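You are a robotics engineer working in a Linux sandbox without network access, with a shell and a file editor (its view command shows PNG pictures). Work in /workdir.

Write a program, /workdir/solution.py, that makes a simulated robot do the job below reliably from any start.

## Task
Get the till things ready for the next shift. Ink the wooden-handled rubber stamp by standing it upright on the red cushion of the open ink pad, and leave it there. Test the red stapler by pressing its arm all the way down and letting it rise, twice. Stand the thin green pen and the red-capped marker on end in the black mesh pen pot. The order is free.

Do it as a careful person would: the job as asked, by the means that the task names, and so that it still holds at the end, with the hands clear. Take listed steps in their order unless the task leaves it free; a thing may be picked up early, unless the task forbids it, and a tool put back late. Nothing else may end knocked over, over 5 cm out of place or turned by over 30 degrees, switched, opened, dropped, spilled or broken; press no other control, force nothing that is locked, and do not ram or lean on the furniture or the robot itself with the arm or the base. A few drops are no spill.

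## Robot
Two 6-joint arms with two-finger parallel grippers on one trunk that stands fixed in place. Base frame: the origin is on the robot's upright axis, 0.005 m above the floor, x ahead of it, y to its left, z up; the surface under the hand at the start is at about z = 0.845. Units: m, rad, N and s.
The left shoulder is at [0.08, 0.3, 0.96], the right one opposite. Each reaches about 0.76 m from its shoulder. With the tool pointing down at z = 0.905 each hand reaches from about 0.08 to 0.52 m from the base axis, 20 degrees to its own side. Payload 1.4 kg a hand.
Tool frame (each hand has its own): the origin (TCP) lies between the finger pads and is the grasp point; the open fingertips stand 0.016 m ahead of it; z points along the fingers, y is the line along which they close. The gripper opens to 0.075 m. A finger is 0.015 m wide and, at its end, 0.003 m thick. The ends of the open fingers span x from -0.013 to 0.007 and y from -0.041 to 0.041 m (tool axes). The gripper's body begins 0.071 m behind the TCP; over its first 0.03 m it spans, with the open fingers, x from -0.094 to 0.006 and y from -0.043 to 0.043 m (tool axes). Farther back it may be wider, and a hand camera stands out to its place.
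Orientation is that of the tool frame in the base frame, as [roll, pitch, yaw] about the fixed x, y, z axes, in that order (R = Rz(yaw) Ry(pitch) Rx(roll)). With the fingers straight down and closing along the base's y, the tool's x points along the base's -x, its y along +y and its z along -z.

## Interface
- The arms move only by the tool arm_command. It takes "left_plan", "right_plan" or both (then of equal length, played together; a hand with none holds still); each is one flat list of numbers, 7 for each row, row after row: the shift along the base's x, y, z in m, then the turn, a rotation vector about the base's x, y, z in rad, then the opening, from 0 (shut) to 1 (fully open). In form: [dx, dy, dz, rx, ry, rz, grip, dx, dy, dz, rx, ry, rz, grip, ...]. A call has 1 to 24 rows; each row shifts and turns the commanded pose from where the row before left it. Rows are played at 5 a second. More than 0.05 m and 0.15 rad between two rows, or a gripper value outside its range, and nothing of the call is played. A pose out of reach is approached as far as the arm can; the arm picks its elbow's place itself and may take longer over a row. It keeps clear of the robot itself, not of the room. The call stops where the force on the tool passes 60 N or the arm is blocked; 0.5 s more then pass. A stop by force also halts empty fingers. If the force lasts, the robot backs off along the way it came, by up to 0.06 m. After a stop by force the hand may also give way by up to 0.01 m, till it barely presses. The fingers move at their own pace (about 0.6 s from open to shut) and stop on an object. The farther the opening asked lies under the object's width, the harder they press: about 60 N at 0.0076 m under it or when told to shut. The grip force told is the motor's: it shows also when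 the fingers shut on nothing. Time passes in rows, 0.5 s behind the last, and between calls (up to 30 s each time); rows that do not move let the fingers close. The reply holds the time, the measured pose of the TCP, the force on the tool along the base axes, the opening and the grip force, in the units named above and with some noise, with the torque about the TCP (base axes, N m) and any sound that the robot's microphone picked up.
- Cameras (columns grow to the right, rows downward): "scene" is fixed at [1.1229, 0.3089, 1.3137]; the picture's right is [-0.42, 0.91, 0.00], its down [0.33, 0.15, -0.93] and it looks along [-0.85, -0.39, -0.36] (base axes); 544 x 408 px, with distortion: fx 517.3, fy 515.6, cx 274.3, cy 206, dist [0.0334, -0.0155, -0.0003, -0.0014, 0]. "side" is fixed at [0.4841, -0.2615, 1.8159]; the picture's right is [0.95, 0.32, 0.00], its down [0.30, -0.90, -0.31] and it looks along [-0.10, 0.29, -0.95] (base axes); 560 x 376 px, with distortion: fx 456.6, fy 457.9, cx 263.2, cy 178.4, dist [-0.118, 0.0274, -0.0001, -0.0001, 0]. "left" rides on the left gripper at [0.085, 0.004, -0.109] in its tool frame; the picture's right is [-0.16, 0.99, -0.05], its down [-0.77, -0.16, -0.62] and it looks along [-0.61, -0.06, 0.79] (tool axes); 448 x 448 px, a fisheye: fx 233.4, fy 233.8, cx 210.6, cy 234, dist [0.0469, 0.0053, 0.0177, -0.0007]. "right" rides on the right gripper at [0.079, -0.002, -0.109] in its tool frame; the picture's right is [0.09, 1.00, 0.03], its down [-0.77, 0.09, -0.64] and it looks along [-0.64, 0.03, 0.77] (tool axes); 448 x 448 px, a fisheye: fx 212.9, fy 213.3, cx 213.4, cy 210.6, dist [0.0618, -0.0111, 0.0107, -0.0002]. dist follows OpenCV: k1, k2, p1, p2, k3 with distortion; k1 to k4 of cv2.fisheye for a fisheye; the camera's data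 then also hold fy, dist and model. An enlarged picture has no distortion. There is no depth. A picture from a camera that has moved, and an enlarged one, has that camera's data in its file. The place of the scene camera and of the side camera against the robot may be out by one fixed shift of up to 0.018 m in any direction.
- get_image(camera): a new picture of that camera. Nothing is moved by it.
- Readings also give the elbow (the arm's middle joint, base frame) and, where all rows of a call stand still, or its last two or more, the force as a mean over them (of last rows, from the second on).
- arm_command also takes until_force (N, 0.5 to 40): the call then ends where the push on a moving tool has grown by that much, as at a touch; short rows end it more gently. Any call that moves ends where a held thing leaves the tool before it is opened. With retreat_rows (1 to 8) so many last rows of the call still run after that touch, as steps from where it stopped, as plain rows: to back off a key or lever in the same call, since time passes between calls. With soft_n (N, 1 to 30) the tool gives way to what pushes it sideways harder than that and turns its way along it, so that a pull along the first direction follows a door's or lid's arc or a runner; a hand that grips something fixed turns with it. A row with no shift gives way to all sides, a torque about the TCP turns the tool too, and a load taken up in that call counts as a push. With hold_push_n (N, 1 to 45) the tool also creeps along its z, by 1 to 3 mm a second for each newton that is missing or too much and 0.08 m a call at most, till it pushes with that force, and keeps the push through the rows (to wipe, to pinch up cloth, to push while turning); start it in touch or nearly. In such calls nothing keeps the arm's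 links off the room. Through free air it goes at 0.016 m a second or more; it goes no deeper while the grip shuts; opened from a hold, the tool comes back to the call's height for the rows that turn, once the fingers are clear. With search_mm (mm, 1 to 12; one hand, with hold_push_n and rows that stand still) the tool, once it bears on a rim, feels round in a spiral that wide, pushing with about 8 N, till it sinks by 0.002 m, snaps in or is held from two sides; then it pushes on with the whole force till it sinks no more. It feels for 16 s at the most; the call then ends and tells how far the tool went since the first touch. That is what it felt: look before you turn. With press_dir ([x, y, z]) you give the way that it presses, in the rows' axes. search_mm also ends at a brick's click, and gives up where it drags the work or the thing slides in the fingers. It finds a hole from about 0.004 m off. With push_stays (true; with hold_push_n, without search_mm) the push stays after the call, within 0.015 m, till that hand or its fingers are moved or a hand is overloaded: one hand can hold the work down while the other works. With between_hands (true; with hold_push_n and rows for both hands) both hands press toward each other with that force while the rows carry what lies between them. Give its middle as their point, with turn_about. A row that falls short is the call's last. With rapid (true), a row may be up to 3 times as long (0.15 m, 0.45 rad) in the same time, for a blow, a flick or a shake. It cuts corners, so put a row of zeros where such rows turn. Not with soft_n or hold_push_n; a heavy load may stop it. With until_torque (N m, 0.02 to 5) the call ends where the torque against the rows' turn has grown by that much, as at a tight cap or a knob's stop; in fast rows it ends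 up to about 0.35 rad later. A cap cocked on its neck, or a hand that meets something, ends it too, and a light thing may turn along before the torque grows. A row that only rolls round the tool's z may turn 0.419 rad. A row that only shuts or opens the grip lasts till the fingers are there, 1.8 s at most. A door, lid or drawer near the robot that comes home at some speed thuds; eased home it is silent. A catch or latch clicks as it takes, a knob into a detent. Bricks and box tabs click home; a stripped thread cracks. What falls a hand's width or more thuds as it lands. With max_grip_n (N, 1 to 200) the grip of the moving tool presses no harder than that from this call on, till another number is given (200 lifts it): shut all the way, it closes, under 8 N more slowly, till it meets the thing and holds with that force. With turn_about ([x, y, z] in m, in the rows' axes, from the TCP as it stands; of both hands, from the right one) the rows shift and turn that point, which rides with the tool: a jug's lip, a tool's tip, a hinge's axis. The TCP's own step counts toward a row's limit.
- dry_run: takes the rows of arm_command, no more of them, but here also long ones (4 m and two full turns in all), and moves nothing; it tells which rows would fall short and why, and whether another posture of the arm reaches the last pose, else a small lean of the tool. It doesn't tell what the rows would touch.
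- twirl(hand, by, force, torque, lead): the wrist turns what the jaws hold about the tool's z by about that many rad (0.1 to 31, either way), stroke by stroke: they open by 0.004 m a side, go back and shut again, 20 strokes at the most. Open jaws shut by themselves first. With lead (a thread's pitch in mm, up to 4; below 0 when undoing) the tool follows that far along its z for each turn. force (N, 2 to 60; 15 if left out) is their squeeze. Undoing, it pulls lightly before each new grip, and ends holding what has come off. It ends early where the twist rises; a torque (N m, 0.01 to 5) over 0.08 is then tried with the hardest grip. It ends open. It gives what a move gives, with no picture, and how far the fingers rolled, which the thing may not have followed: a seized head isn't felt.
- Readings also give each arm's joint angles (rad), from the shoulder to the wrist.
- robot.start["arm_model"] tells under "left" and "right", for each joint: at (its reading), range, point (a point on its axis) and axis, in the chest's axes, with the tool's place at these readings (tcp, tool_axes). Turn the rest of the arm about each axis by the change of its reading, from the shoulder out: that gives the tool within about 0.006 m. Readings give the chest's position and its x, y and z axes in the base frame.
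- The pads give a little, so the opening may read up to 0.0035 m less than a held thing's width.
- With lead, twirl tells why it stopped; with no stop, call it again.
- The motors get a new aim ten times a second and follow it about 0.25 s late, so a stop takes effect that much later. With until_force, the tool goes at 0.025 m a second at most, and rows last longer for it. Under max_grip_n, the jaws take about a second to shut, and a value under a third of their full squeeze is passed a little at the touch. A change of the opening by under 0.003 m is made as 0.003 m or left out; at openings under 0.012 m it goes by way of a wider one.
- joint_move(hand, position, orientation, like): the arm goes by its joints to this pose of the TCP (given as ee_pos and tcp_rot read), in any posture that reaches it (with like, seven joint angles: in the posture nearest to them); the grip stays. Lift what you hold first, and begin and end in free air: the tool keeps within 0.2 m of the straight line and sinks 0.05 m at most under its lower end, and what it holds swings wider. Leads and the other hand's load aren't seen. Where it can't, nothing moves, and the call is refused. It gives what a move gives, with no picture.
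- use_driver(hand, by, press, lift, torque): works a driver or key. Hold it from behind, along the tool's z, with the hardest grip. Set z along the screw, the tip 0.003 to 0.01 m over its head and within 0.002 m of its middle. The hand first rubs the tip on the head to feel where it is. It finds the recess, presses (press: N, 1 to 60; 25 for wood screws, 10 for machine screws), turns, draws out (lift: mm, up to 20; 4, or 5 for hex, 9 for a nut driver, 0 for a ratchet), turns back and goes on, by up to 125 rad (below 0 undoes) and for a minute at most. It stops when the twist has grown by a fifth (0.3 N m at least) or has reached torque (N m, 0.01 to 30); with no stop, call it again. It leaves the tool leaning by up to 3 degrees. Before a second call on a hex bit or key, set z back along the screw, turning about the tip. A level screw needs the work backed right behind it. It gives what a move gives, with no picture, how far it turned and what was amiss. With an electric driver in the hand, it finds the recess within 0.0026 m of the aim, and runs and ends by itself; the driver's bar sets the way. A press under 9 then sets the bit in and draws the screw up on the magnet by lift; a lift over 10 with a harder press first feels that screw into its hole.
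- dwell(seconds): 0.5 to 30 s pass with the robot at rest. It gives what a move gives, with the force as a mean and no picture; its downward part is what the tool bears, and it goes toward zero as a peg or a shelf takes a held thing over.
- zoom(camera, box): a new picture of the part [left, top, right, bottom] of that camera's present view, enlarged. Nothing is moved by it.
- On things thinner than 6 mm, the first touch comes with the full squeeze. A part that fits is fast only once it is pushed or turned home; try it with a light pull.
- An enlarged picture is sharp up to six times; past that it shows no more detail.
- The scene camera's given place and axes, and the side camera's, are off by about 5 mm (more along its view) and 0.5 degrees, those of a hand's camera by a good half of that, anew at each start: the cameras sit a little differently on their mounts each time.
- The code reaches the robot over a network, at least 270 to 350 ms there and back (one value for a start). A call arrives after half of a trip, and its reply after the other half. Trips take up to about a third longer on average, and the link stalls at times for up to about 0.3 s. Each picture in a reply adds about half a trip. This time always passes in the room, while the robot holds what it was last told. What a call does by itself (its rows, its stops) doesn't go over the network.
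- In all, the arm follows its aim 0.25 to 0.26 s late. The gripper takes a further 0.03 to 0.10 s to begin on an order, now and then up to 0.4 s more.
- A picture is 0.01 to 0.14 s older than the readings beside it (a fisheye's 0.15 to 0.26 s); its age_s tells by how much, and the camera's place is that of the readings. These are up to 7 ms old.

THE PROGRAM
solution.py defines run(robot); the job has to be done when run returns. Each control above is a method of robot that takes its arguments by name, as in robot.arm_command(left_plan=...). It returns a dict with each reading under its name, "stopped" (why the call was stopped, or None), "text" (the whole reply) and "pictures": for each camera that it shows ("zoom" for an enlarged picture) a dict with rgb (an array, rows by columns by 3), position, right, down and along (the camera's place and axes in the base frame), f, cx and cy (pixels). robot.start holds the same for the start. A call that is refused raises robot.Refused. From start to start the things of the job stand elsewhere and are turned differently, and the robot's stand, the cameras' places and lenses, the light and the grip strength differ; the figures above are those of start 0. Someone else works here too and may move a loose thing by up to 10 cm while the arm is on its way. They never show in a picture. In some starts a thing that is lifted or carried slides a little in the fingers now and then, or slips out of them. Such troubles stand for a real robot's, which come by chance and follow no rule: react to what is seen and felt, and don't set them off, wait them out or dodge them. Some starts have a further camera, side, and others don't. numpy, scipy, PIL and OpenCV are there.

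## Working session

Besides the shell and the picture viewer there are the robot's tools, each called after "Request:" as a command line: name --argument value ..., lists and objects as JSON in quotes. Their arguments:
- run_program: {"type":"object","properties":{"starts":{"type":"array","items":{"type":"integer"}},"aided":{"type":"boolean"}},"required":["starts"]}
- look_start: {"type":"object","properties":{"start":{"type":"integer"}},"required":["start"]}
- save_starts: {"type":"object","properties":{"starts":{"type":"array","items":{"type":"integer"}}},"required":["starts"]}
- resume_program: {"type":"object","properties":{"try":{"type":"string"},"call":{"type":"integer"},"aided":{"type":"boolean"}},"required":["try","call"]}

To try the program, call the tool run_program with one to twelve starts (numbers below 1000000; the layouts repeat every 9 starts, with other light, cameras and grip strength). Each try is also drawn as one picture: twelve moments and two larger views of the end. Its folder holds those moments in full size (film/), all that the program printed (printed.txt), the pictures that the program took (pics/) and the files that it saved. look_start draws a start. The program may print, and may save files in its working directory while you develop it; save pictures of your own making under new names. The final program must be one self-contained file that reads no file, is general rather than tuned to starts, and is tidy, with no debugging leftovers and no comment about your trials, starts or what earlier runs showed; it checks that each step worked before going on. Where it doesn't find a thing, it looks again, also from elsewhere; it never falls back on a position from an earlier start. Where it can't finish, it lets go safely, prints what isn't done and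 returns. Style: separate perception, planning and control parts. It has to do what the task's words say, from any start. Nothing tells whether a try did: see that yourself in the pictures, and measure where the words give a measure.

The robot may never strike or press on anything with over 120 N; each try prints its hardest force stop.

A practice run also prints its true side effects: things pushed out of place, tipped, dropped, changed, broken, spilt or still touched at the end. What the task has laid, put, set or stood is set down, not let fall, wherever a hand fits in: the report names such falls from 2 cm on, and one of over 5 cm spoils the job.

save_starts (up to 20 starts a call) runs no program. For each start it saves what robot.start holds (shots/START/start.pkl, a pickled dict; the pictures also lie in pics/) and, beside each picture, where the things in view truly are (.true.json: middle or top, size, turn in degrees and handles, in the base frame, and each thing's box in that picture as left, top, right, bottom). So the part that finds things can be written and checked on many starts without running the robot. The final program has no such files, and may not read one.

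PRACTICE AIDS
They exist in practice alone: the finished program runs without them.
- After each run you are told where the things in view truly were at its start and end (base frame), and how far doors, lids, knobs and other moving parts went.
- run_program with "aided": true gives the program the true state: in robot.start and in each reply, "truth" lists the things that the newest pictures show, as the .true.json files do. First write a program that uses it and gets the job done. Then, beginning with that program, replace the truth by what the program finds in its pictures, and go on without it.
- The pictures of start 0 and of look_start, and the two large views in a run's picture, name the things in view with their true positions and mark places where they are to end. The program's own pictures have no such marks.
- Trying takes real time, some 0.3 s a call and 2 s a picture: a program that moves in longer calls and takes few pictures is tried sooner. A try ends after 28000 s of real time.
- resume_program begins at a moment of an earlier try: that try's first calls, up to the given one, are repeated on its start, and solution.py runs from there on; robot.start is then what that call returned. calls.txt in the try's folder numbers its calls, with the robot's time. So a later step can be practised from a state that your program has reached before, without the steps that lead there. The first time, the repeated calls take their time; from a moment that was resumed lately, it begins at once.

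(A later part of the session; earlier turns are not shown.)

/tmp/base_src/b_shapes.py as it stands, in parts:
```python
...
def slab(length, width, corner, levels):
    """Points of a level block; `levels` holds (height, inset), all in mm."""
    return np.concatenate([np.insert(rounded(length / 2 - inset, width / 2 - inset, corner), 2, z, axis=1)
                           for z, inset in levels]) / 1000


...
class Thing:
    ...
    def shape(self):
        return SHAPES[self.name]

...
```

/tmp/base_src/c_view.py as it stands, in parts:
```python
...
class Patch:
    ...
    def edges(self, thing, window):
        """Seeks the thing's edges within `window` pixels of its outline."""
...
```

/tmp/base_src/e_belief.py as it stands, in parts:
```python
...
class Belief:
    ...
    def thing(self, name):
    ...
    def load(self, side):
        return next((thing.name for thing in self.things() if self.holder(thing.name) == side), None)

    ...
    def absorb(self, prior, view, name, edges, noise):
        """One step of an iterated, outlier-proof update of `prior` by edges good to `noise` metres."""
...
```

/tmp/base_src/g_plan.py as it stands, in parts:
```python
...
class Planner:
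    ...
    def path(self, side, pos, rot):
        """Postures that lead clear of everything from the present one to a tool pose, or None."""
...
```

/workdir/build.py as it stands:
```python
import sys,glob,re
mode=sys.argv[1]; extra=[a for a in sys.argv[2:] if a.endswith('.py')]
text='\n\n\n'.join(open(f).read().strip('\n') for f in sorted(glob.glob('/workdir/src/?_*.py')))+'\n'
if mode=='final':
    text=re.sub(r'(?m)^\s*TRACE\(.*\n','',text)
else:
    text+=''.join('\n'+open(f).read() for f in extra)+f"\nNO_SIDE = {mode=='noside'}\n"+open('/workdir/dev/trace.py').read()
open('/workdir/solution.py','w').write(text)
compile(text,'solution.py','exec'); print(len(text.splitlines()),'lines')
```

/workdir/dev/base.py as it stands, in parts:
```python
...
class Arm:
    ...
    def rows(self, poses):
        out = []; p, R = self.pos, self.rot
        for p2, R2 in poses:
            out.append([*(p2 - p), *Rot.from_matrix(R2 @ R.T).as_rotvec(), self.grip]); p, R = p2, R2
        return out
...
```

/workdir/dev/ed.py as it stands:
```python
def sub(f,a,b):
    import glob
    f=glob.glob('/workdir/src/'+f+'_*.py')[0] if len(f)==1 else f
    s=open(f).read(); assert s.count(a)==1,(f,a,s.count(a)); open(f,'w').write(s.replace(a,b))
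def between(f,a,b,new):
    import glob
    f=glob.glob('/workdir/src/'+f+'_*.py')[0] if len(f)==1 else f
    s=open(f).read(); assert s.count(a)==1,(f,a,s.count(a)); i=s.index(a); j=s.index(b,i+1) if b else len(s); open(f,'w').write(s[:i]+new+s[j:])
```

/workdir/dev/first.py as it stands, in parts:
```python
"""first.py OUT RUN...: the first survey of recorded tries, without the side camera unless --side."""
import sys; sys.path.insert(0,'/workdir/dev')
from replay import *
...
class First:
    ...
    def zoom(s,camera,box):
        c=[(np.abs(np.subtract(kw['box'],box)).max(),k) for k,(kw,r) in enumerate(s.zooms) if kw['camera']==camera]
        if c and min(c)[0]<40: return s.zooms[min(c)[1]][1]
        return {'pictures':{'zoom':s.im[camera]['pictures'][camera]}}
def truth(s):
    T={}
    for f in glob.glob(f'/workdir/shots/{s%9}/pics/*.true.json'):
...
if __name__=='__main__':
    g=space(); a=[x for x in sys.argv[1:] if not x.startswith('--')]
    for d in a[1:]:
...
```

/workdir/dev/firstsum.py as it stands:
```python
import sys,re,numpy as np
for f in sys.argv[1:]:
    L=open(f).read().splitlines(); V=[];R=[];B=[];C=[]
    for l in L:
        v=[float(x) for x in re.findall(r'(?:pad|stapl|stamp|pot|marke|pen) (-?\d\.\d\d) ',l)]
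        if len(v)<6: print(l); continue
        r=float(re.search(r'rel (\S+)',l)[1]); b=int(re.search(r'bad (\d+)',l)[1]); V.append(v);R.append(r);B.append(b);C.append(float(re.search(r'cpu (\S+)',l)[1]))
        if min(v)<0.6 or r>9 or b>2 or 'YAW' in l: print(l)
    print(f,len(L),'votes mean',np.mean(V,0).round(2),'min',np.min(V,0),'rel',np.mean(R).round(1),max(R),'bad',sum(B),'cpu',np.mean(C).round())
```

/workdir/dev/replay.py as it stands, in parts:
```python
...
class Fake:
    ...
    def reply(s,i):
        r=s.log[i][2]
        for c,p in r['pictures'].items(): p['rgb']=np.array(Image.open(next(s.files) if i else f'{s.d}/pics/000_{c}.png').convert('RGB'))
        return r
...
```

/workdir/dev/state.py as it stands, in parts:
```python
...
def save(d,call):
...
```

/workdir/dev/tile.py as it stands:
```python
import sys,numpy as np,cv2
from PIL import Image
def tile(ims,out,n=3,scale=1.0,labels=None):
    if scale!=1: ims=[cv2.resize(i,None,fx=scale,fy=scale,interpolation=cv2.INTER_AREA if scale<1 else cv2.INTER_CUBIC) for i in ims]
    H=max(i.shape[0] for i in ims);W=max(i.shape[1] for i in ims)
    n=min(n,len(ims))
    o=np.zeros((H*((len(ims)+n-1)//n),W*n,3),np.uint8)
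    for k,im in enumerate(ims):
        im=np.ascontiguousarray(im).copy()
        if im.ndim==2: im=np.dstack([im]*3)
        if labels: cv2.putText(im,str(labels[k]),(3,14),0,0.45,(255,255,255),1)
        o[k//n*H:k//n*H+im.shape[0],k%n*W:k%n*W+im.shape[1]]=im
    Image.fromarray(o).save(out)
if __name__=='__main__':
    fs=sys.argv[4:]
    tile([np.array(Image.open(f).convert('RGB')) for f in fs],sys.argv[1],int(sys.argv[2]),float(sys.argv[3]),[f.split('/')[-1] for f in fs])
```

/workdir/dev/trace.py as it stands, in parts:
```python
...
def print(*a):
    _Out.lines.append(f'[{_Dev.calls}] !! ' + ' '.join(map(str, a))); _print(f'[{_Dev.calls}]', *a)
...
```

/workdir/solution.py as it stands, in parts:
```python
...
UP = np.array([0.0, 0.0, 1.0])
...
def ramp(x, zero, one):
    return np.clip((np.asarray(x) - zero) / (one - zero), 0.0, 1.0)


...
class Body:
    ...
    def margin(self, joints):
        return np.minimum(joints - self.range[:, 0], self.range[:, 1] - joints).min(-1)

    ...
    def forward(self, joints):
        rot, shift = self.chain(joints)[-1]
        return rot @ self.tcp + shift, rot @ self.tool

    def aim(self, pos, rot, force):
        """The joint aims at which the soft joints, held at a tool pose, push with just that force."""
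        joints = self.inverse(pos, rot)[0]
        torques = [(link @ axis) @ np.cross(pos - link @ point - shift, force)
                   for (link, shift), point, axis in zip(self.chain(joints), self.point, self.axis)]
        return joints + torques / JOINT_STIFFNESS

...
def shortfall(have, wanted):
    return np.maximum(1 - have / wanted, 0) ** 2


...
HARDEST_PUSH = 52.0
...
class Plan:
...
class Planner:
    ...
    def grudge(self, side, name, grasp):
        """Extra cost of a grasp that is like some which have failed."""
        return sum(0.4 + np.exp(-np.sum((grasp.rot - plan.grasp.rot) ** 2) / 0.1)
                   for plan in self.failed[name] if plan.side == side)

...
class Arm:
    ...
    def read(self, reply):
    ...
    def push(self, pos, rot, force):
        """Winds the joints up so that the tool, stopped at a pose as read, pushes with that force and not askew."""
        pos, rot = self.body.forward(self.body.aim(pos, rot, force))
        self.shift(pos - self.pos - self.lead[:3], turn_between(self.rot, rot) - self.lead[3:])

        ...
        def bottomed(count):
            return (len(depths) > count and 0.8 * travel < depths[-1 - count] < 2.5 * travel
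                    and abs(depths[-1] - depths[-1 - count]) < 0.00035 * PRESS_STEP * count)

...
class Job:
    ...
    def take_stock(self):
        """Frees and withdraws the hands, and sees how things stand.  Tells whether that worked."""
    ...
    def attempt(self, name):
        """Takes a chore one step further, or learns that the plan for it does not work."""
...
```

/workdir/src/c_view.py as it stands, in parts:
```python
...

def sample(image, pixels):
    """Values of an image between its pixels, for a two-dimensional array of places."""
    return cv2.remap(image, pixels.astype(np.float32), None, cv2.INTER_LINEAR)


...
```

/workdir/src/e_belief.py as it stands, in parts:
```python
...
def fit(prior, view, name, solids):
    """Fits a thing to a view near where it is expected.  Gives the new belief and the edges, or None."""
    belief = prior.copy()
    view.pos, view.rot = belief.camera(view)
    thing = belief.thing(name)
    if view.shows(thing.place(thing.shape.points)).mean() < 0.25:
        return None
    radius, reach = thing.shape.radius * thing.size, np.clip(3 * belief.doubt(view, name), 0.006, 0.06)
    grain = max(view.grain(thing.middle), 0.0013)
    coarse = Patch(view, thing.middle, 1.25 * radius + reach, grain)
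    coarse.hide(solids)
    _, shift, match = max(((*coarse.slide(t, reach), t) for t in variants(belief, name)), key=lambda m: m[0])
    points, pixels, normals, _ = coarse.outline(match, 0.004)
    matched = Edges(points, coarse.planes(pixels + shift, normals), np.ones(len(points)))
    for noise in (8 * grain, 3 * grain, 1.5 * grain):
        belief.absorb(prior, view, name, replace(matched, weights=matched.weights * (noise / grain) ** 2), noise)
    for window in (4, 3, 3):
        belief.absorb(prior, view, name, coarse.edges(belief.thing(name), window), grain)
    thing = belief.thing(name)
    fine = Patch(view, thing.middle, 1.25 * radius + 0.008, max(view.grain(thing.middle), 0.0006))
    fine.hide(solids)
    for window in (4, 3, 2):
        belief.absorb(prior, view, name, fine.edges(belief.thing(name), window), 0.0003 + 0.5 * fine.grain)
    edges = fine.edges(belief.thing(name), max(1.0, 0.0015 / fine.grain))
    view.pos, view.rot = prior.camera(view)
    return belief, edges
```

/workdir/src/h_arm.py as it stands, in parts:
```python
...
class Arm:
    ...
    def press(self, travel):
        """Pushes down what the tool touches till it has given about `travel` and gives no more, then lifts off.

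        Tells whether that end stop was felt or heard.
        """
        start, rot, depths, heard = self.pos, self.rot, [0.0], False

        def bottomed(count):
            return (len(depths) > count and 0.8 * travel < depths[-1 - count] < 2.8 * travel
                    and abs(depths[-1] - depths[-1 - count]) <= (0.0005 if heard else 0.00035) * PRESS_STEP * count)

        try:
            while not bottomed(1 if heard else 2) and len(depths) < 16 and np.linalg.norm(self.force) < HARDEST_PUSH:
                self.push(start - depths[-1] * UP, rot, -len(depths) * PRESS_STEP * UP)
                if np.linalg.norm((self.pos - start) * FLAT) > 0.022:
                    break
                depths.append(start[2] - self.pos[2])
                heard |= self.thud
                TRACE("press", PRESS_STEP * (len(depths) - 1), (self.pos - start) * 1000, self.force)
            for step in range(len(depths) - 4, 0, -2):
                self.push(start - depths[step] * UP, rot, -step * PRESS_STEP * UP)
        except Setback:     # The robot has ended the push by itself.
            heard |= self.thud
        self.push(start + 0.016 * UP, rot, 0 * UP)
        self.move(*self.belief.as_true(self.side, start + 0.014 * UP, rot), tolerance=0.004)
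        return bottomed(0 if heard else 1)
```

```bash
cd /workdir && ls runs/028_*/pics/000_side.png | wc -l; cat > dev/p.py <<'EOF'
from ed import *
between('g','                margin = body.margin(body.aim(*deepest','        return min(plans, key','''                aim = body.aim(*deepest, -HARDEST_PUSH * UP)
                lead = np.linalg.norm(body.forward(aim)[0] - deepest[0])    # too long a lead counts as a blocked arm
                strain = 2 * shortfall(body.margin(aim), 0.1) + 4 * ramp(lead, 0.18, 0.28)
                cost = costs[k] + grasps[k].cost + strain + self.grudge(side, "stapler", grasps[k])
                plans.append(Plan(cost, side, grasps[k]))
''')
EOF
(cd dev && python p.py) && python build.py dev && python - <<'EOF'
s=open('solution.py').read()
s=s.replace("while not bottomed(1 if heard else 2) and len(depths) < 16 and np.linalg.norm(self.force) < HARDEST_PUSH:","while len(depths) < 12:")
s=s.replace("            heard |= self.thud\n        self.push(start + 0.016","            heard |= self.thud; print('BLOCKED', len(depths))\n        self.push(start + 0.016")
s+='''

def _probe(self):
    self.take_stock(); self.attempt("stapler"); print(self.presses); self.take_stock()
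Job.run = _probe
'''
open('solution.py','w').write(s)
EOF
```

```text
12
1981 lines
```

Request:
run_program --starts '[304]' --aided true

```text
start 304: the program ran to its end; ended at 140 s after 86 calls; force stops 0; side effects: none; picture: runs/033_start304/film.png
truly, at the start (base frame, m): rubber stamp middle [0.665, 0.028, 0.899], turned -105.0 degrees; ink pad top [0.569, 0.185, 0.874], turned -72.0 degrees; pen middle [0.519, -0.059, 0.865], turned -92.0 degrees; pen pot middle [0.665, -0.194, 0.908], turned -81.0 degrees; stapler arm middle [0.473, 0.056, 0.9], turned to -0.0 degrees (shut 0.0, open 9.0); marker pen middle [0.526, -0.182, 0.869], turned -5.0 degrees; ink pad middle [0.604, 0.196, 0.868], turned -72.0 degrees; stapler middle [0.472, 0.055, 0.875], turned 62.0 degrees; front blue clip middle [0.524, -0.507, 0.915], turned to 160.0 degrees (shut 0.0, open 160.0); stapled receipt bundle middle [0.652, -0.479, 0.875], turned -112.0 degrees; clear plastic box middle [0.629, -0.543, 0.901], turned -109.0 degrees; back blue clip middle [0.735, -0.579, 0.915], turned to 160.0 degrees (shut 0.0, open 160.0)
truly, at the end (base frame, m): rubber stamp middle [0.665, 0.028, 0.899], turned -105.0 degrees; ink pad top [0.569, 0.185, 0.874], turned -72.0 degrees; pen middle [0.519, -0.059, 0.865], turned -92.0 degrees; pen pot middle [0.665, -0.194, 0.908], turned -81.0 degrees; stapler arm middle [0.473, 0.056, 0.9], turned to -0.0 degrees (shut 0.0, open 9.0); marker pen middle [0.526, -0.182, 0.869], turned -5.0 degrees; front blue clip middle [0.524, -0.507, 0.915], turned to 160.0 degrees (shut 0.0, open 160.0); ink pad middle [0.604, 0.196, 0.868], turned -72.0 degrees; stapler middle [0.472, 0.055, 0.875], turned 62.0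 degrees; stapled receipt bundle middle [0.652, -0.479, 0.875], turned -112.0 degrees; clear plastic box middle [0.629, -0.543, 0.901], turned -109.0 degrees
truly, parts that move: stapler arm turns from 0 (shut) to 9 (open) degrees: -0 at the start, -0 to 9 on the way, -0 at the end; front blue clip turns from 0 (shut) to 160 (open) degrees: 160 at the start, 160 to 160 on the way, 160 at the end; back blue clip turns from 0 (shut) to 160 (open) degrees: 160 at the start, 160 to 160 on the way, 160 at the end
[49] BLOCKED 10
[68] BLOCKED 11
[77] 2
[86] cpu 39 calls 86 robot time 139.9
```

```bash
cd /workdir && python build.py final; python - <<'EOF'
import pickle,numpy as np
L=pickle.load(open('/workdir/runs/033_start304/log.pkl','rb'))
for i,(n,kw,r) in enumerate(L):
    if n=='arm_command' and i>32:
        s='left' if 'left_plan' in kw else 'right'; rows=np.array(kw[s+'_plan']).reshape(-1,7)
        print(i,s[0],(rows[:,:3].sum(0)*1000).round(0),r[s+'_ee_pos'],r[s+'_wrist_force'],[t['now'] for t in r['truth'] or [] if t['name']=='stapler arm'],'thud' in r['text'],bool(r['stopped']))
EOF
```

```text
1891 lines
33 l [ 1.  1. 12.] [0.4495, 0.0149, 0.9445] [-1.3, 0.5, -2.4] [-0.0] False False
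34 l [0. 0. 3.] [0.4499, 0.0144, 0.95] [4.9, -3.1, 0.7] [-0.0] False False
35 l [-0.  1. -2.] [0.4487, 0.0154, 0.9498] [5.7, -3.8, 1.7] [-0.0] False False
39 l [  0.   0. -12.] [0.448, 0.015, 0.9376] [2.3, 0.6, -0.2] [-0.0] False False
40 l [ -6.   7. -19.] [0.4463, 0.0176, 0.9331] [-2.9, 0.9, 1.3] [-0.0] False False
41 l [ -7.   8. -23.] [0.4459, 0.0174, 0.9315] [4.7, -2.4, 10.7] [0.2] False False
42 l [ -8.   8. -19.] [0.4456, 0.0178, 0.9291] [1.9, -1.3, 13.2] [1.1] False False
43 l [ -9.   9. -19.] [0.4446, 0.0172, 0.9253] [1.0, -0.8, 17.6] [2.6] False False
44 l [-10.   9. -19.] [0.444, 0.0187, 0.9204] [-2.1, 1.2, 21.8] [4.5] False False
45 l [-11.  10. -19.] [0.442, 0.0189, 0.9133] [0.5, -2.8, 26.6] [6.3] False False
46 l [-12.  11. -20.] [0.4408, 0.0189, 0.9061] [2.2, -1.5, 33.0] [8.1] False False
47 l [-13.  11. -19.] [0.4406, 0.0196, 0.903] [-4.6, 3.1, 36.7] [9.0] True False
48 l [-12.  11. -14.] [0.4401, 0.0197, 0.9022] [3.6, -2.2, 44.6] [9.0] False False
49 l [-12.  11. -11.] [0.4479, 0.0142, 0.9296] [-5.8, 4.5, 9.9] [1.2] False True
50 l [ 0.  1. 24.] [0.4427, 0.0182, 0.933] [-6.1, 5.7, -1.6] [-0.0] False False
51 l [ 5. -3. 19.] [0.4437, 0.0183, 0.9376] [-1.7, 0.9, -1.4] [-0.0] False False
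52 l [ 4. -3. 14.] [0.4475, 0.0143, 0.9499] [-3.8, 2.3, -3.6] [-0.0] False False
56 l [  2.   1. -12.] [0.4497, 0.0143, 0.94] [11.0, -7.8, 2.8] [-0.0] False False
57 l [ 0.  1. -5.] [0.4501, 0.0153, 0.9376] [6.6, -5.1, 2.2] [-0.0] False False
58 l [ -6.   7. -19.] [0.4485, 0.0181, 0.9333] [-0.3, -0.4, 1.0] [-0.0] False False
59 l [ -7.   8. -23.] [0.4484, 0.0184, 0.9319] [4.1, -3.7, 10.4] [-0.0] False False
60 l [ -8.   8. -19.] [0.448, 0.0184, 0.9288] [1.6, -2.3, 14.8] [1.2] False False
61 l [ -9.   9. -19.] [0.4473, 0.0178, 0.9247] [2.5, -2.3, 17.5] [2.9] False False
62 l [-10.  10. -19.] [0.445, 0.0184, 0.9186] [1.4, -0.5, 23.2] [4.7] False False
63 l [-11.  10. -20.] [0.4435, 0.0189, 0.9105] [-0.2, -2.1, 25.9] [6.3] False False
64 l [-13.  11. -21.] [0.4424, 0.019, 0.9052] [1.0, -3.2, 33.6] [8.4] False False
65 l [-13.  11. -17.] [0.4417, 0.0189, 0.9027] [-4.1, 1.9, 38.3] [9.0] True False
66 l [-12.  11. -13.] [0.4417, 0.0191, 0.9019] [1.3, -2.7, 45.6] [9.0] False False
67 l [-12.  11. -10.] [0.4414, 0.0192, 0.9007] [-8.0, 3.2, 48.3] [9.0] False False
68 l [-12.  11. -10.] [0.4517, 0.0118, 0.9294] [-4.8, 7.1, 10.2] [1.4] False True
69 l [-2.  3. 24.] [0.4417, 0.0204, 0.9323] [-9.6, 5.3, -0.8] [-0.0] False False
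70 l [ 8. -5. 19.] [0.4455, 0.018, 0.9402] [1.9, -1.4, -0.4] [-0.0] False False
71 l [ 5. -3. 11.] [0.4492, 0.0163, 0.9443] [0.7, -0.3, -1.5] [-0.0] False False
72 l [ 1. -1.  7.] [0.4525, 0.0146, 0.9558] [3.4, -1.7, 0.9] [-0.0] False False
73 l [-2.  1. -4.] [0.4513, 0.0141, 0.9557] [-2.3, 1.0, -3.2] [-0.0] False False
77 l [ 0.  0. 40.] [0.4513, 0.0151, 1.0011] [-10.7, 6.4, -5.1] [-0.0] False False
78 l [-71. 168.  93.] [0.3835, 0.1807, 1.0902] [2.4, -1.3, 3.1] [-0.0] False False
79 l [0. 0. 0.] [0.3832, 0.1812, 1.0897] [-1.1, -0.3, -0.1] [-0.0] False False
80 r [ -0. 135.   5.] [0.3849, -0.1839, 1.0885] [-2.6, -1.7, -2.4] [-0.0] False False
85 l [ -2. 145.   5.] [0.3805, 0.327, 1.0961] [3.3, -0.6, 4.5] [-0.0] False False
86 r [  -1. -140.    1.] [0.3863, -0.3219, 1.0885] [3.2, 2.2, 2.8] [-0.0] False False
```

```bash
cd /workdir && rm -rf /tmp/base_src && cp -r src /tmp/base_src && sed -i "s/g=space(); a=/g=space(None,os.environ.get('EXTRA','').split()); a=/" dev/first.py && cut -d' ' -f1 /tmp/first0.txt | sed 's#^#runs/#' > dev/firstruns.txt && wc -l dev/firstruns.txt && cat > dev/first.sh <<'EOF'
#!/bin/bash
# first.sh OUT [--side]
cd /workdir; rm -f $1; cat ${RUNS:-dev/firstruns.txt} | xargs -P2 -n4 python dev/first.py $2 $1; sort -o $1 $1
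EOF
echo 'JOB_THINGS = ("stamp", "stapler", "pad", "pot", "marker", "pen")' > /tmp/A.py
echo 'JOB_THINGS = ("stapler", "stamp", "pad", "pot", "marker", "pen")' > /tmp/B.py
python dev/firstsum.py /tmp/first0.txt | cut -c1-230
EXTRA=/tmp/A.py dev/first.sh /tmp/firstA.txt; EXTRA=/tmp/B.py dev/first.sh /tmp/firstB.txt; python dev/firstsum.py /tmp/firstA.txt /tmp/firstB.txt | cut -c1-230
```

```text
62 dev/firstruns.txt
015_start22      pad 1.55  2 | stapl 1.45  5 | stamp 0.36  5 | pot 1.16  7 | marke 1.02  8 | pen 0.97  5 | rel 3.2 st 0.929 L4 cpu 41 bad 0 
018_start36      pad 1.41  1 | stapl 1.19 10 | stamp 0.92  1 | pot 1.56  1 | marke 1.47  3 | pen 0.63  2 | rel 8.6 st 1.023 L0 cpu 43 bad 4 pad/r stapl/l stamp/r pen/r
018_start37      pad 1.73  5 | stapl 1.17  4 | stamp 0.94  4 YAW-9 | pot 1.36  4 | marke 1.34  6 | pen 0.98  7 | rel 2.9 st 0.995 L1 cpu 32 bad 1 stapl/r
018_start38      pad 1.37  5 | stapl 1.06 10 | stamp 0.95  4 | pot 1.42  3 | marke 1.30  5 | pen 0.37  7 | rel 11.2 st 0.970 L2 cpu 50 bad 3 pad/r stapl/l pen/r
019_start40      pad 0.55  6 | stapl 1.76  2 | stamp 0.29  5 | pot 1.19  6 | marke 1.00  5 | pen 1.01  4 | rel 4.7 st 0.912 L4 cpu 41 bad 2 pad/s stamp/s
019_start47      pad 1.31  4 | stapl 1.04 13 | stamp 0.74  3 | pot 1.27  2 | marke 1.24  3 | pen 0.46  9 | rel 8.3 st 0.993 L2 cpu 56 bad 2 pad/r pen/l
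025_start102     pad 1.53  3 | stapl 0.99 10 | stamp 0.83  1 | pot 1.32  2 | marke 0.92  2 | pen 1.06  3 | rel 9.2 st 1.013 L3 cpu 49 bad 0 
025_start105     pad 1.32  3 | stapl 1.08 12 | stamp 1.09  5 | pot 1.65 10 | marke 0.88  7 | pen 0.51  6 | rel 11.7 st 0.982 L6 cpu 47 bad 3 pad/r stamp/r pen/r
026_start11019   pad 1.22  1 | stapl 1.45 11 | stamp 0.97  2 | pot 1.20  0 | marke 0.95  3 | pen MISSING | rel 8.5 st 1.003 L3 cpu 52 bad 1 pad/r
026_start6014    pad 1.36  8 | stapl 0.52 19 | stamp 1.06  6 | pot 0.74  4 | marke 0.51  3 | pen 0.81  4 | rel 13.5 st 0.971 L2 cpu 76 bad 5 stapl/l stapl/r pot/r marke/r pen/r
027_start207     pad 1.34  8 | stapl 1.05  2 | stamp 0.77  5 | pot 1.29  8 | marke 0.87 10 | pen 0.64 10 | rel 7.0 st 1.042 L0 cpu 56 bad 4 pad/r stapl/l stamp/r pen/r
027_start210     pad 0.29  5 | stapl 0.51 23 | stamp 0.52  8 | pot 0.98 10 | marke 1.43  8 | pen 0.69  6 | rel 16.3 st 1.004 L3 cpu 53 bad 3 pad/s pad/r stapl/l
/tmp/first0.txt 62 votes mean [1.53 1.25 1.05 1.37 1.31 1.04] min [0.29 0.51 0.29 0.74 0.51 0.37] rel 5.9 16.3 bad 33 cpu 39.0
Still running in the background as job /tmp/bash_jobs.1000/86aabfdea6d6 (pid 10458).
```

```bash
cd /workdir && python dev/firstsum.py /tmp/firstA.txt | cut -c1-230; grep -h "stapler" shots/[0-8]/pics/000_scene.true.json | head -0; python - <<'EOF'
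import json,glob
for s in range(9):
    j=json.load(open(f'/workdir/shots/{s}/pics/000_scene.true.json')); j=j if isinstance(j,list) else j.get('things',j)
    T={t['name']:t for t in j}; a=T['stapler arm']; b=T['stapler']; p=T['pen']
    c=p['centre'][2]-0.005
    print(s,b.get('size'),a.get('size'),'arm z',round(a['centre'][2]-c,4),'handle',round(a['handles'][0][2]-c,4),'pivot',round(a['pivot'][2]-c,4))
EOF
grep -o "st [0-9.]* L[0-9]" /tmp/first0.txt | awk '{s[$3]+=$2;n[$3]++} END{for(k in s)print k,s[k]/n[k]}' | sort
```

```text
014_start14      stamp 0.83  5 YAW8 | stapl 1.73  7 | pad 1.22  4 | pot 1.43  7 | marke 1.28  7 | pen 1.20  8 | rel 4.1 st 0.946 L5 cpu 28 bad 0 
014_start7       stamp 0.84  7 YAW-8 | stapl 1.71 11 | pad 1.21 10 | pot 1.40  9 | marke 1.46  9 | pen 1.07 11 | rel 3.2 st 0.935 L7 cpu 37 bad 1 pad/r
015_start22      stamp 0.80  8 YAW9 | stapl 1.76  9 | pad 1.10  7 | pot 1.06  7 | marke 0.85 11 | pen 1.05  7 | rel 2.5 st 0.934 L4 cpu 48 bad 0 
015_start23      stamp 0.88  5 YAW-6 | stapl 1.51 11 | pad 1.32  7 | pot 1.32  5 | marke 1.48  4 | pen 1.23  8 | rel 5.9 st 0.937 L5 cpu 43 bad 0 
018_start33      stamp 0.46 10 | stapl 1.61 11 | pad 1.28  8 | pot 0.92  7 | marke 0.38  9 | pen 0.80 14 | rel 4.7 st 1.024 L6 cpu 66 bad 1 marke/l
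018_start37      stamp 0.98  3 YAW-6 | stapl 1.81  8 | pad 1.21  8 | pot 1.26  7 | marke 1.11 11 | pen 1.05  9 | rel 4.9 st 0.996 L1 cpu 37 bad 1 pad/r
027_start210     stamp 0.96 13 | stapl 0.78  6 | pad MISSING | pot 1.22 11 | marke 0.91  6 | pen 0.64  9 | rel 10.5 st 0.949 L3 cpu 55 bad 0 
/tmp/firstA.txt 62 votes mean [1.05 1.58 1.31 1.32 1.23 1.15] min [0.46 1.04 0.65 0.92 0.38 0.8 ] rel 4.7 7.0 bad 18 cpu 40.0
0 [0.162, 0.041, 0.035] None arm z 0.044 handle 0.06 pivot 0.026
1 [0.155, 0.039, 0.033] None arm z 0.042 handle 0.058 pivot 0.025
2 [0.155, 0.039, 0.033] None arm z 0.043 handle 0.058 pivot 0.025
3 [0.161, 0.041, 0.034] None arm z 0.044 handle 0.06 pivot 0.026
4 [0.141, 0.036, 0.03] None arm z 0.038 handle 0.052 pivot 0.022
5 [0.144, 0.036, 0.031] None arm z 0.039 handle 0.054 pivot 0.023
6 [0.16, 0.04, 0.034] None arm z 0.043 handle 0.059 pivot 0.025
7 [0.145, 0.037, 0.031] None arm z 0.04 handle 0.054 pivot 0.023
8 [0.143, 0.036, 0.03] None arm z 0.039 handle 0.054 pivot 0.023
L0 1.04167
L1 1.006
L2 0.9895
L3 1.032
L4 0.926286
L5 0.943
L6 1.00783
L7 0.943125
L8 0.935714
```

```bash
cd /workdir && EXTRA=/tmp/A.py PAT=pad timeout 500 python dev/first.py --v - runs/027_start210 | tail -3 | cut -c1-200; python - <<'EOF'
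import sys; sys.path.insert(0,'/workdir/dev')
from replay import *
import cv2
f=Fake('runs/027_start210'); ims=[]
for i in range(1,12):
    r=f.reply(i)
    for c,p in r['pictures'].items():
        if f.log[i][0]!='arm_command': ims.append(p['rgb'])
ims=[cv2.resize(i,(int(i.shape[1]*448/i.shape[0]),448)) for i in ims[:4]]
a=np.hstack(ims[:2]); b=np.hstack(ims[2:]); w=max(a.shape[1],b.shape[1])
pad=lambda x:np.pad(x,((0,0),(0,w-x.shape[1]),(0,0)))
Image.fromarray(np.vstack([pad(a),pad(b)])).save('/workdir/dev/v/s.png')
EOF
```

```text
   guess closepen [ 0.513 -0.039  0.863] -90 vote 0.52
[0 t0] path left 0.4146 0 2
027_start210     stamp 0.96 13 | stapl 0.78  6 | pad MISSING | pot 1.22 11 | marke 0.91  6 | pen 0.64  9 | rel 10.5 st 0.949 L3 cpu 55 bad 0 
```

View /workdir/dev/v/r.png

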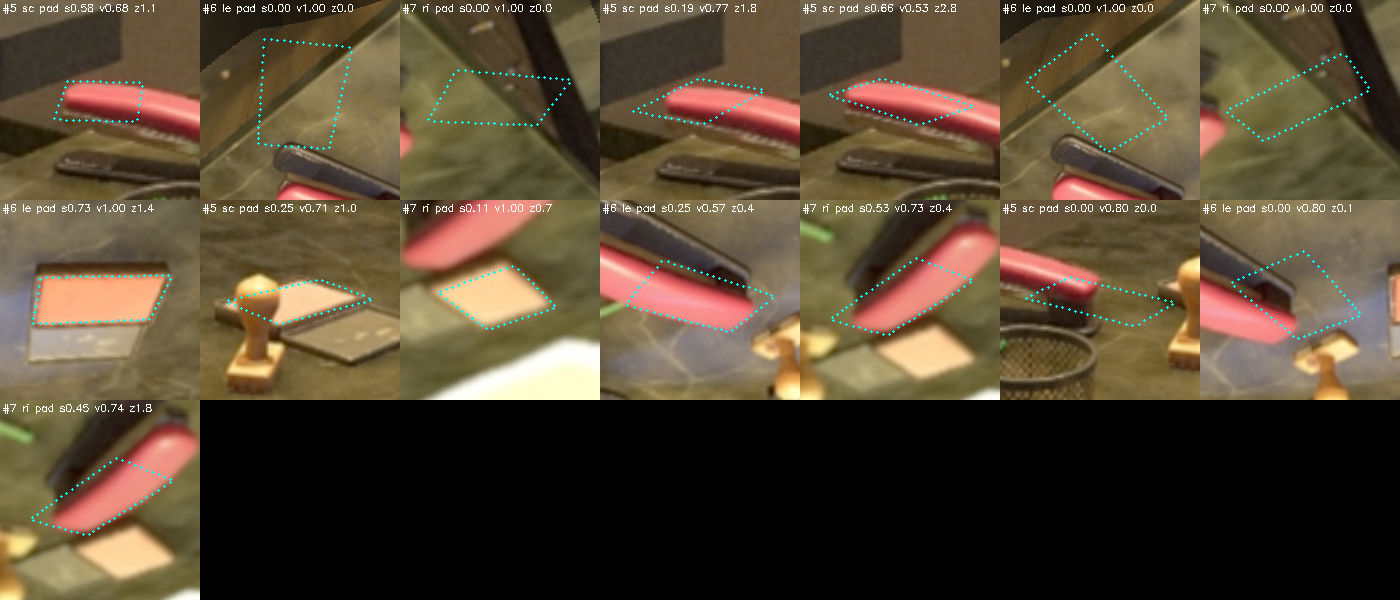

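View /workdir/dev/v/s.png

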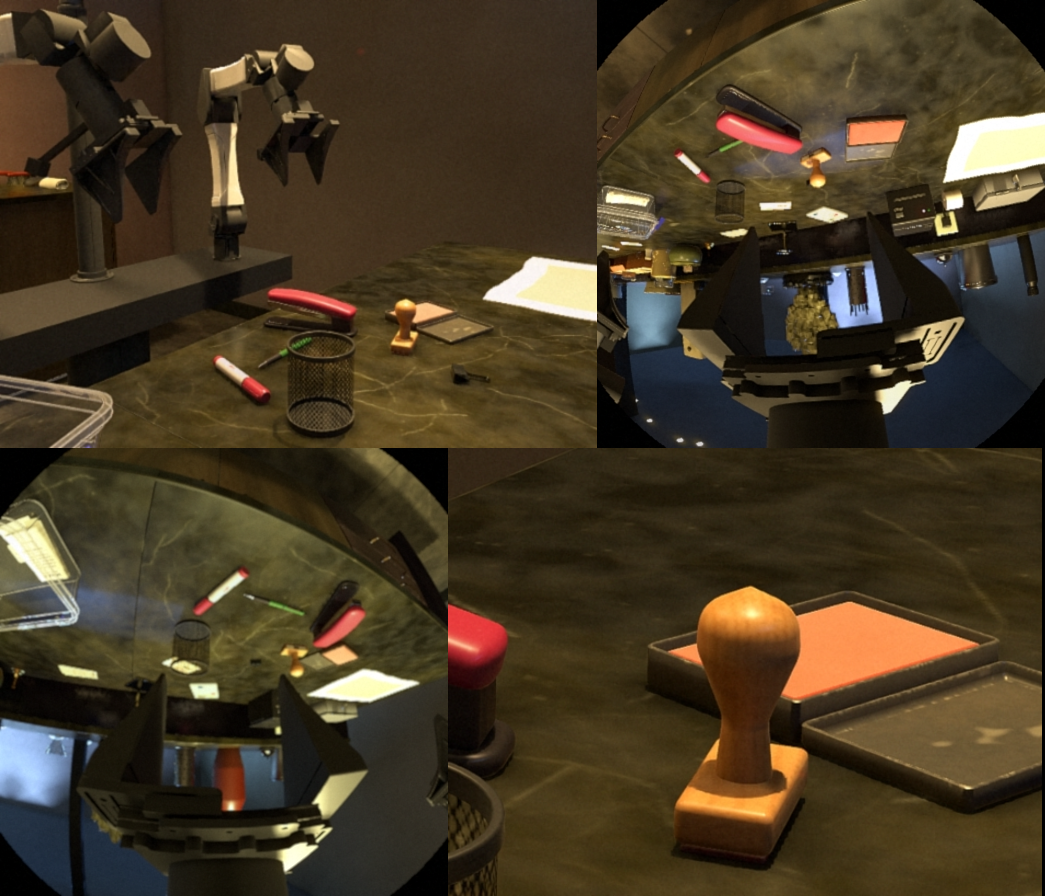

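```bash
cd /workdir && python - <<'EOF'
import cv2,numpy as np
from PIL import Image
im=np.array(Image.open('/workdir/dev/v/r.png').convert('RGB')); lab=cv2.cvtColor(np.float32(im)/255,cv2.COLOR_RGB2Lab)
for x,y in ((100,300),(320,298),(495,298),(350,250),(450,350)): print(im[y,x],lab[y,x].round())
EOF
python dev/firstsum.py /tmp/firstB.txt | cut -c1-230; grep -n '"red"' src/*.py
```

```text
[255 180 135] [79. 22. 34.]
[252 211 163] [87.  8. 29.]
[255 215 159] [88.  7. 33.]
[96 81 46] [35.  1. 23.]
[108 101  65] [42. -3. 21.]
014_start13      stapl 1.71  4 | stamp 0.44 15 | pad 1.17  2 | pot 0.54  8 | marke 0.59  5 | pen 1.00  9 | rel 11.6 st 0.913 L4 cpu 60 bad 1 pot/r
015_start22      stapl 1.78  8 | stamp 0.74  6 YAW6 | pad 1.15  7 | pot 0.61  4 | marke 0.82  6 | pen 1.02  6 | rel 2.8 st 0.929 L4 cpu 55 bad 0 
018_start33      stapl 1.60 10 | stamp 0.52  8 | pad 1.27  5 | pot 1.17 10 | marke 0.64 13 | pen 1.14 11 | rel 3.9 st 1.018 L6 cpu 60 bad 0 
019_start40      stapl 1.73  5 | stamp 0.33  5 | pad MISSING | pot 0.90  8 | marke 0.95  2 | pen 0.97  4 | rel 3.5 st 0.922 L4 cpu 44 bad 1 stamp/s
018_start36      stapl 1.80  8 | stamp 0.92 11 | pad MISSING | pot 1.37 10 | marke 1.42  7 | pen 1.29  7 | rel 5.6 st 1.033 L0 cpu 50 bad 1 stamp/l
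/tmp/firstB.txt 25 votes mean [1.7  0.99 1.28 1.28 1.27 1.13] min [1.34 0.44 0.99 0.54 0.59 0.87] rel 4.3 11.6 bad 5 cpu 40.0
src/b_shapes.py:77:        parts=(("red", slab(100, 62.2, 1.5, [(14, 0)])),),
src/b_shapes.py:81:        parts=(("red", beam(STAPLER_ARM[:4])), ("red", beam(STAPLER_ARM[3:5])), ("red", beam(STAPLER_ARM[4:]))),
src/b_shapes.py:85:        parts=(("red", lathe([(-67, 7.4), (-65.5, 8.4), (-58.7, 8.4)], 0)),
src/b_shapes.py:87:               ("red", lathe([(20.8, 9.1), (63, 9.1), (67, 7.8)], 0))),
src/c_view.py:60:        "red": ramp((a - 0.2 * b) / lit - 0.4 * max(ground[1], 0), 1, 9),
src/c_view.py:71:OUTWARD_STEPS = {"red": [(0, -1, 0), (0.4, -0.8, 0)], "green": [(0, 1, 0), (0.2, 0.7, 0.5)],
```

```bash
cd /workdir && kill -- -$(cat /tmp/bash_jobs.1000/86aabfdea6d6/pid); for r in 019_start40 018_start36; do EXTRA=/tmp/B.py PAT='pad|stamp' timeout 250 python dev/first.py --v - runs/$r | grep "guess.*pad" | cut -c1-200; cp dev/v/r.png dev/v/r_$r.png; done; python -c "
from PIL import Image
import numpy as np
a=[np.array(Image.open(f'/workdir/dev/v/r_{r}.png').convert('RGB')) for r in ('019_start40','018_start36')]
Image.fromarray(np.vstack(a)).save('/workdir/dev/v/s.png')"
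```

```text
   guess pad [0.543 0.044 0.852] 98 vote -0.03
   guess pad [0.522 0.062 0.852] 98 vote 0.17
   guess pad [0.513 0.053 0.852] 98 vote 0.23
   guess pad [ 0.497 -0.024  0.852] 147 vote -0.08
   guess pad [0.46  0.001 0.852] 147 vote -0.11
   guess closepad [0.517 0.062 0.858] 98 vote -0.17
   guess closepad [0.517 0.063 0.857] 98 vote -0.23
   guess pad [0.548 0.214 0.864] 79 vote -0.16
   guess pad [0.512 0.211 0.864] 79 vote -0.32
   guess pad [0.501 0.145 0.864] 59 vote -0.07
   guess pad [0.402 0.204 0.864] 69 vote -0.05
   guess pad [0.451 0.18  0.864] 59 vote -0.07
```

View /workdir/dev/v/s.png

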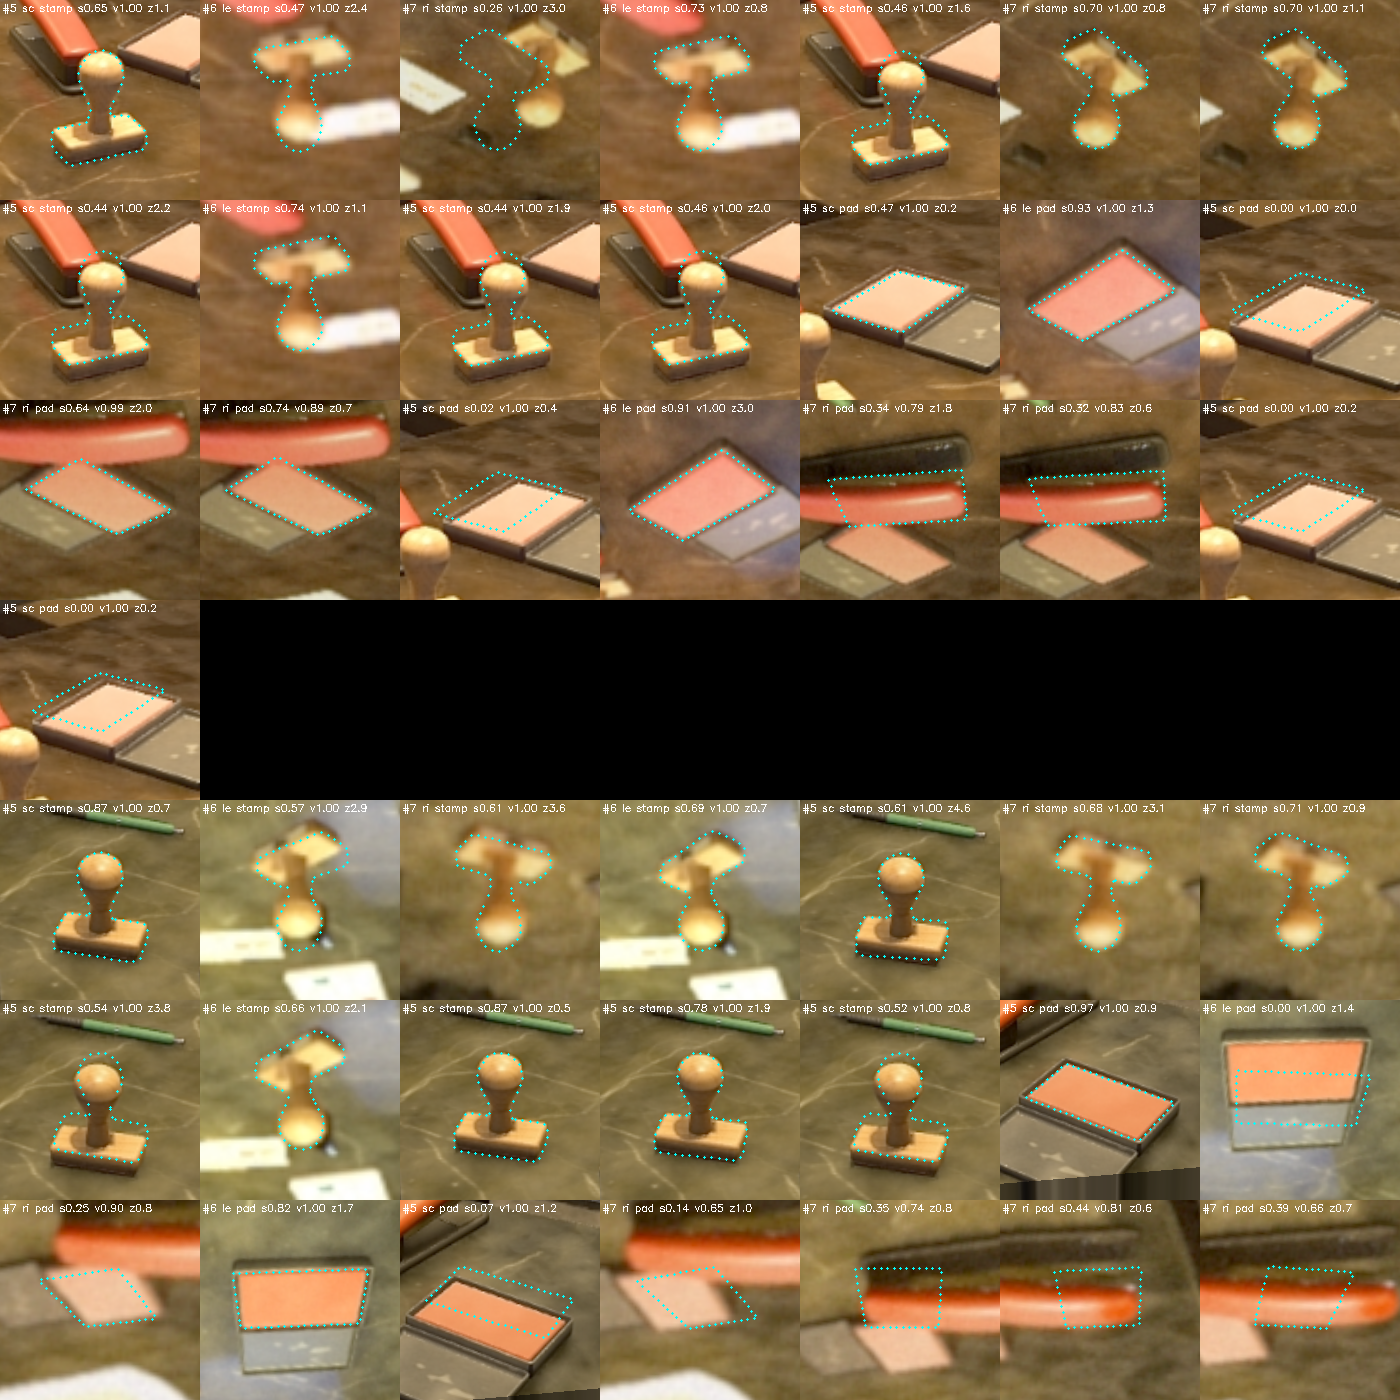

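```bash
cd /workdir && cat > dev/p.py <<'EOF'
from ed import *
sub('b','''parts=(("red", slab(100''','''parts=(("ink", slab(100''')
sub('c','''    return {
        "red": ramp((a - 0.2 * b) / lit - 0.4 * max(ground[1], 0), 1, 9),
''','''    red = ramp((a - 0.2 * b) / lit - 0.4 * max(ground[1], 0), 1, 9)
    return {
        "red": red,
        "ink": np.maximum(red, ramp(light, 55, 70) * ramp(a, 0, 5) * ramp(chroma, 10, 20)),     # glare pales it
''')
between('c','OUTWARD_STEPS = ','\n\ndef sample','''OUTWARD_STEPS = {"red": [(0, -1, 0), (0.4, -0.8, 0)], "ink": [(0, -1, 0), (-0.3, -0.8, 0)],
                 "green": [(0, 1, 0), (0.2, 0.7, 0.5)], "white": [(-1, 0, 0), (0.2, 0, 0.6)], "dark": [(1, 0, 0.6)]}
''')
sub('e','''    edges = fine.edges(belief.thing(name), max(1.0, 0.0015 / fine.grain))
''','''    edges = fine.edges(belief.thing(name), max(1.0, 0.0015 / fine.grain))
    if 0.5 < edges.support < 0.85:     # An outline that fits only in part may well be some pixels off.
        trust = 0.03 + ramp(edges.support, 0.5, 0.85) ** 3
        belief.absorb(prior, view, name, replace(edges, weights=trust * edges.weights), 0.0003 + 0.5 * fine.grain)
''')
EOF
(cd dev && python p.py) && grep -n '"red"\|ink' dev/trace.py; printf 'runs/%s\n' 015_start22 018_start36 018_start37 018_start38 019_start40 019_start47 025_start102 025_start105 026_start11019 026_start6014 027_start207 027_start210 014_start13 018_start33 014_start7 029_start305 > dev/hardruns.txt
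export RUNS=dev/hardruns.txt; dev/first.sh /tmp/h0.txt; EXTRA=/tmp/A.py dev/first.sh /tmp/hA.txt; EXTRA=/tmp/B.py dev/first.sh /tmp/hB.txt; python dev/firstsum.py /tmp/h0.txt /tmp/hA.txt /tmp/hB.txt | cut -c1-230
```

```text
6:_NAME = {'stamp': 'rubber stamp', 'pad': 'ink pad_top', 'pen': 'pen', 'marker': 'marker pen', 'pot': 'pen pot', 'stapler': 'stapler'}
Still running in the background as job /tmp/bash_jobs.1000/3acbf9a76e89 (pid 11148).
```

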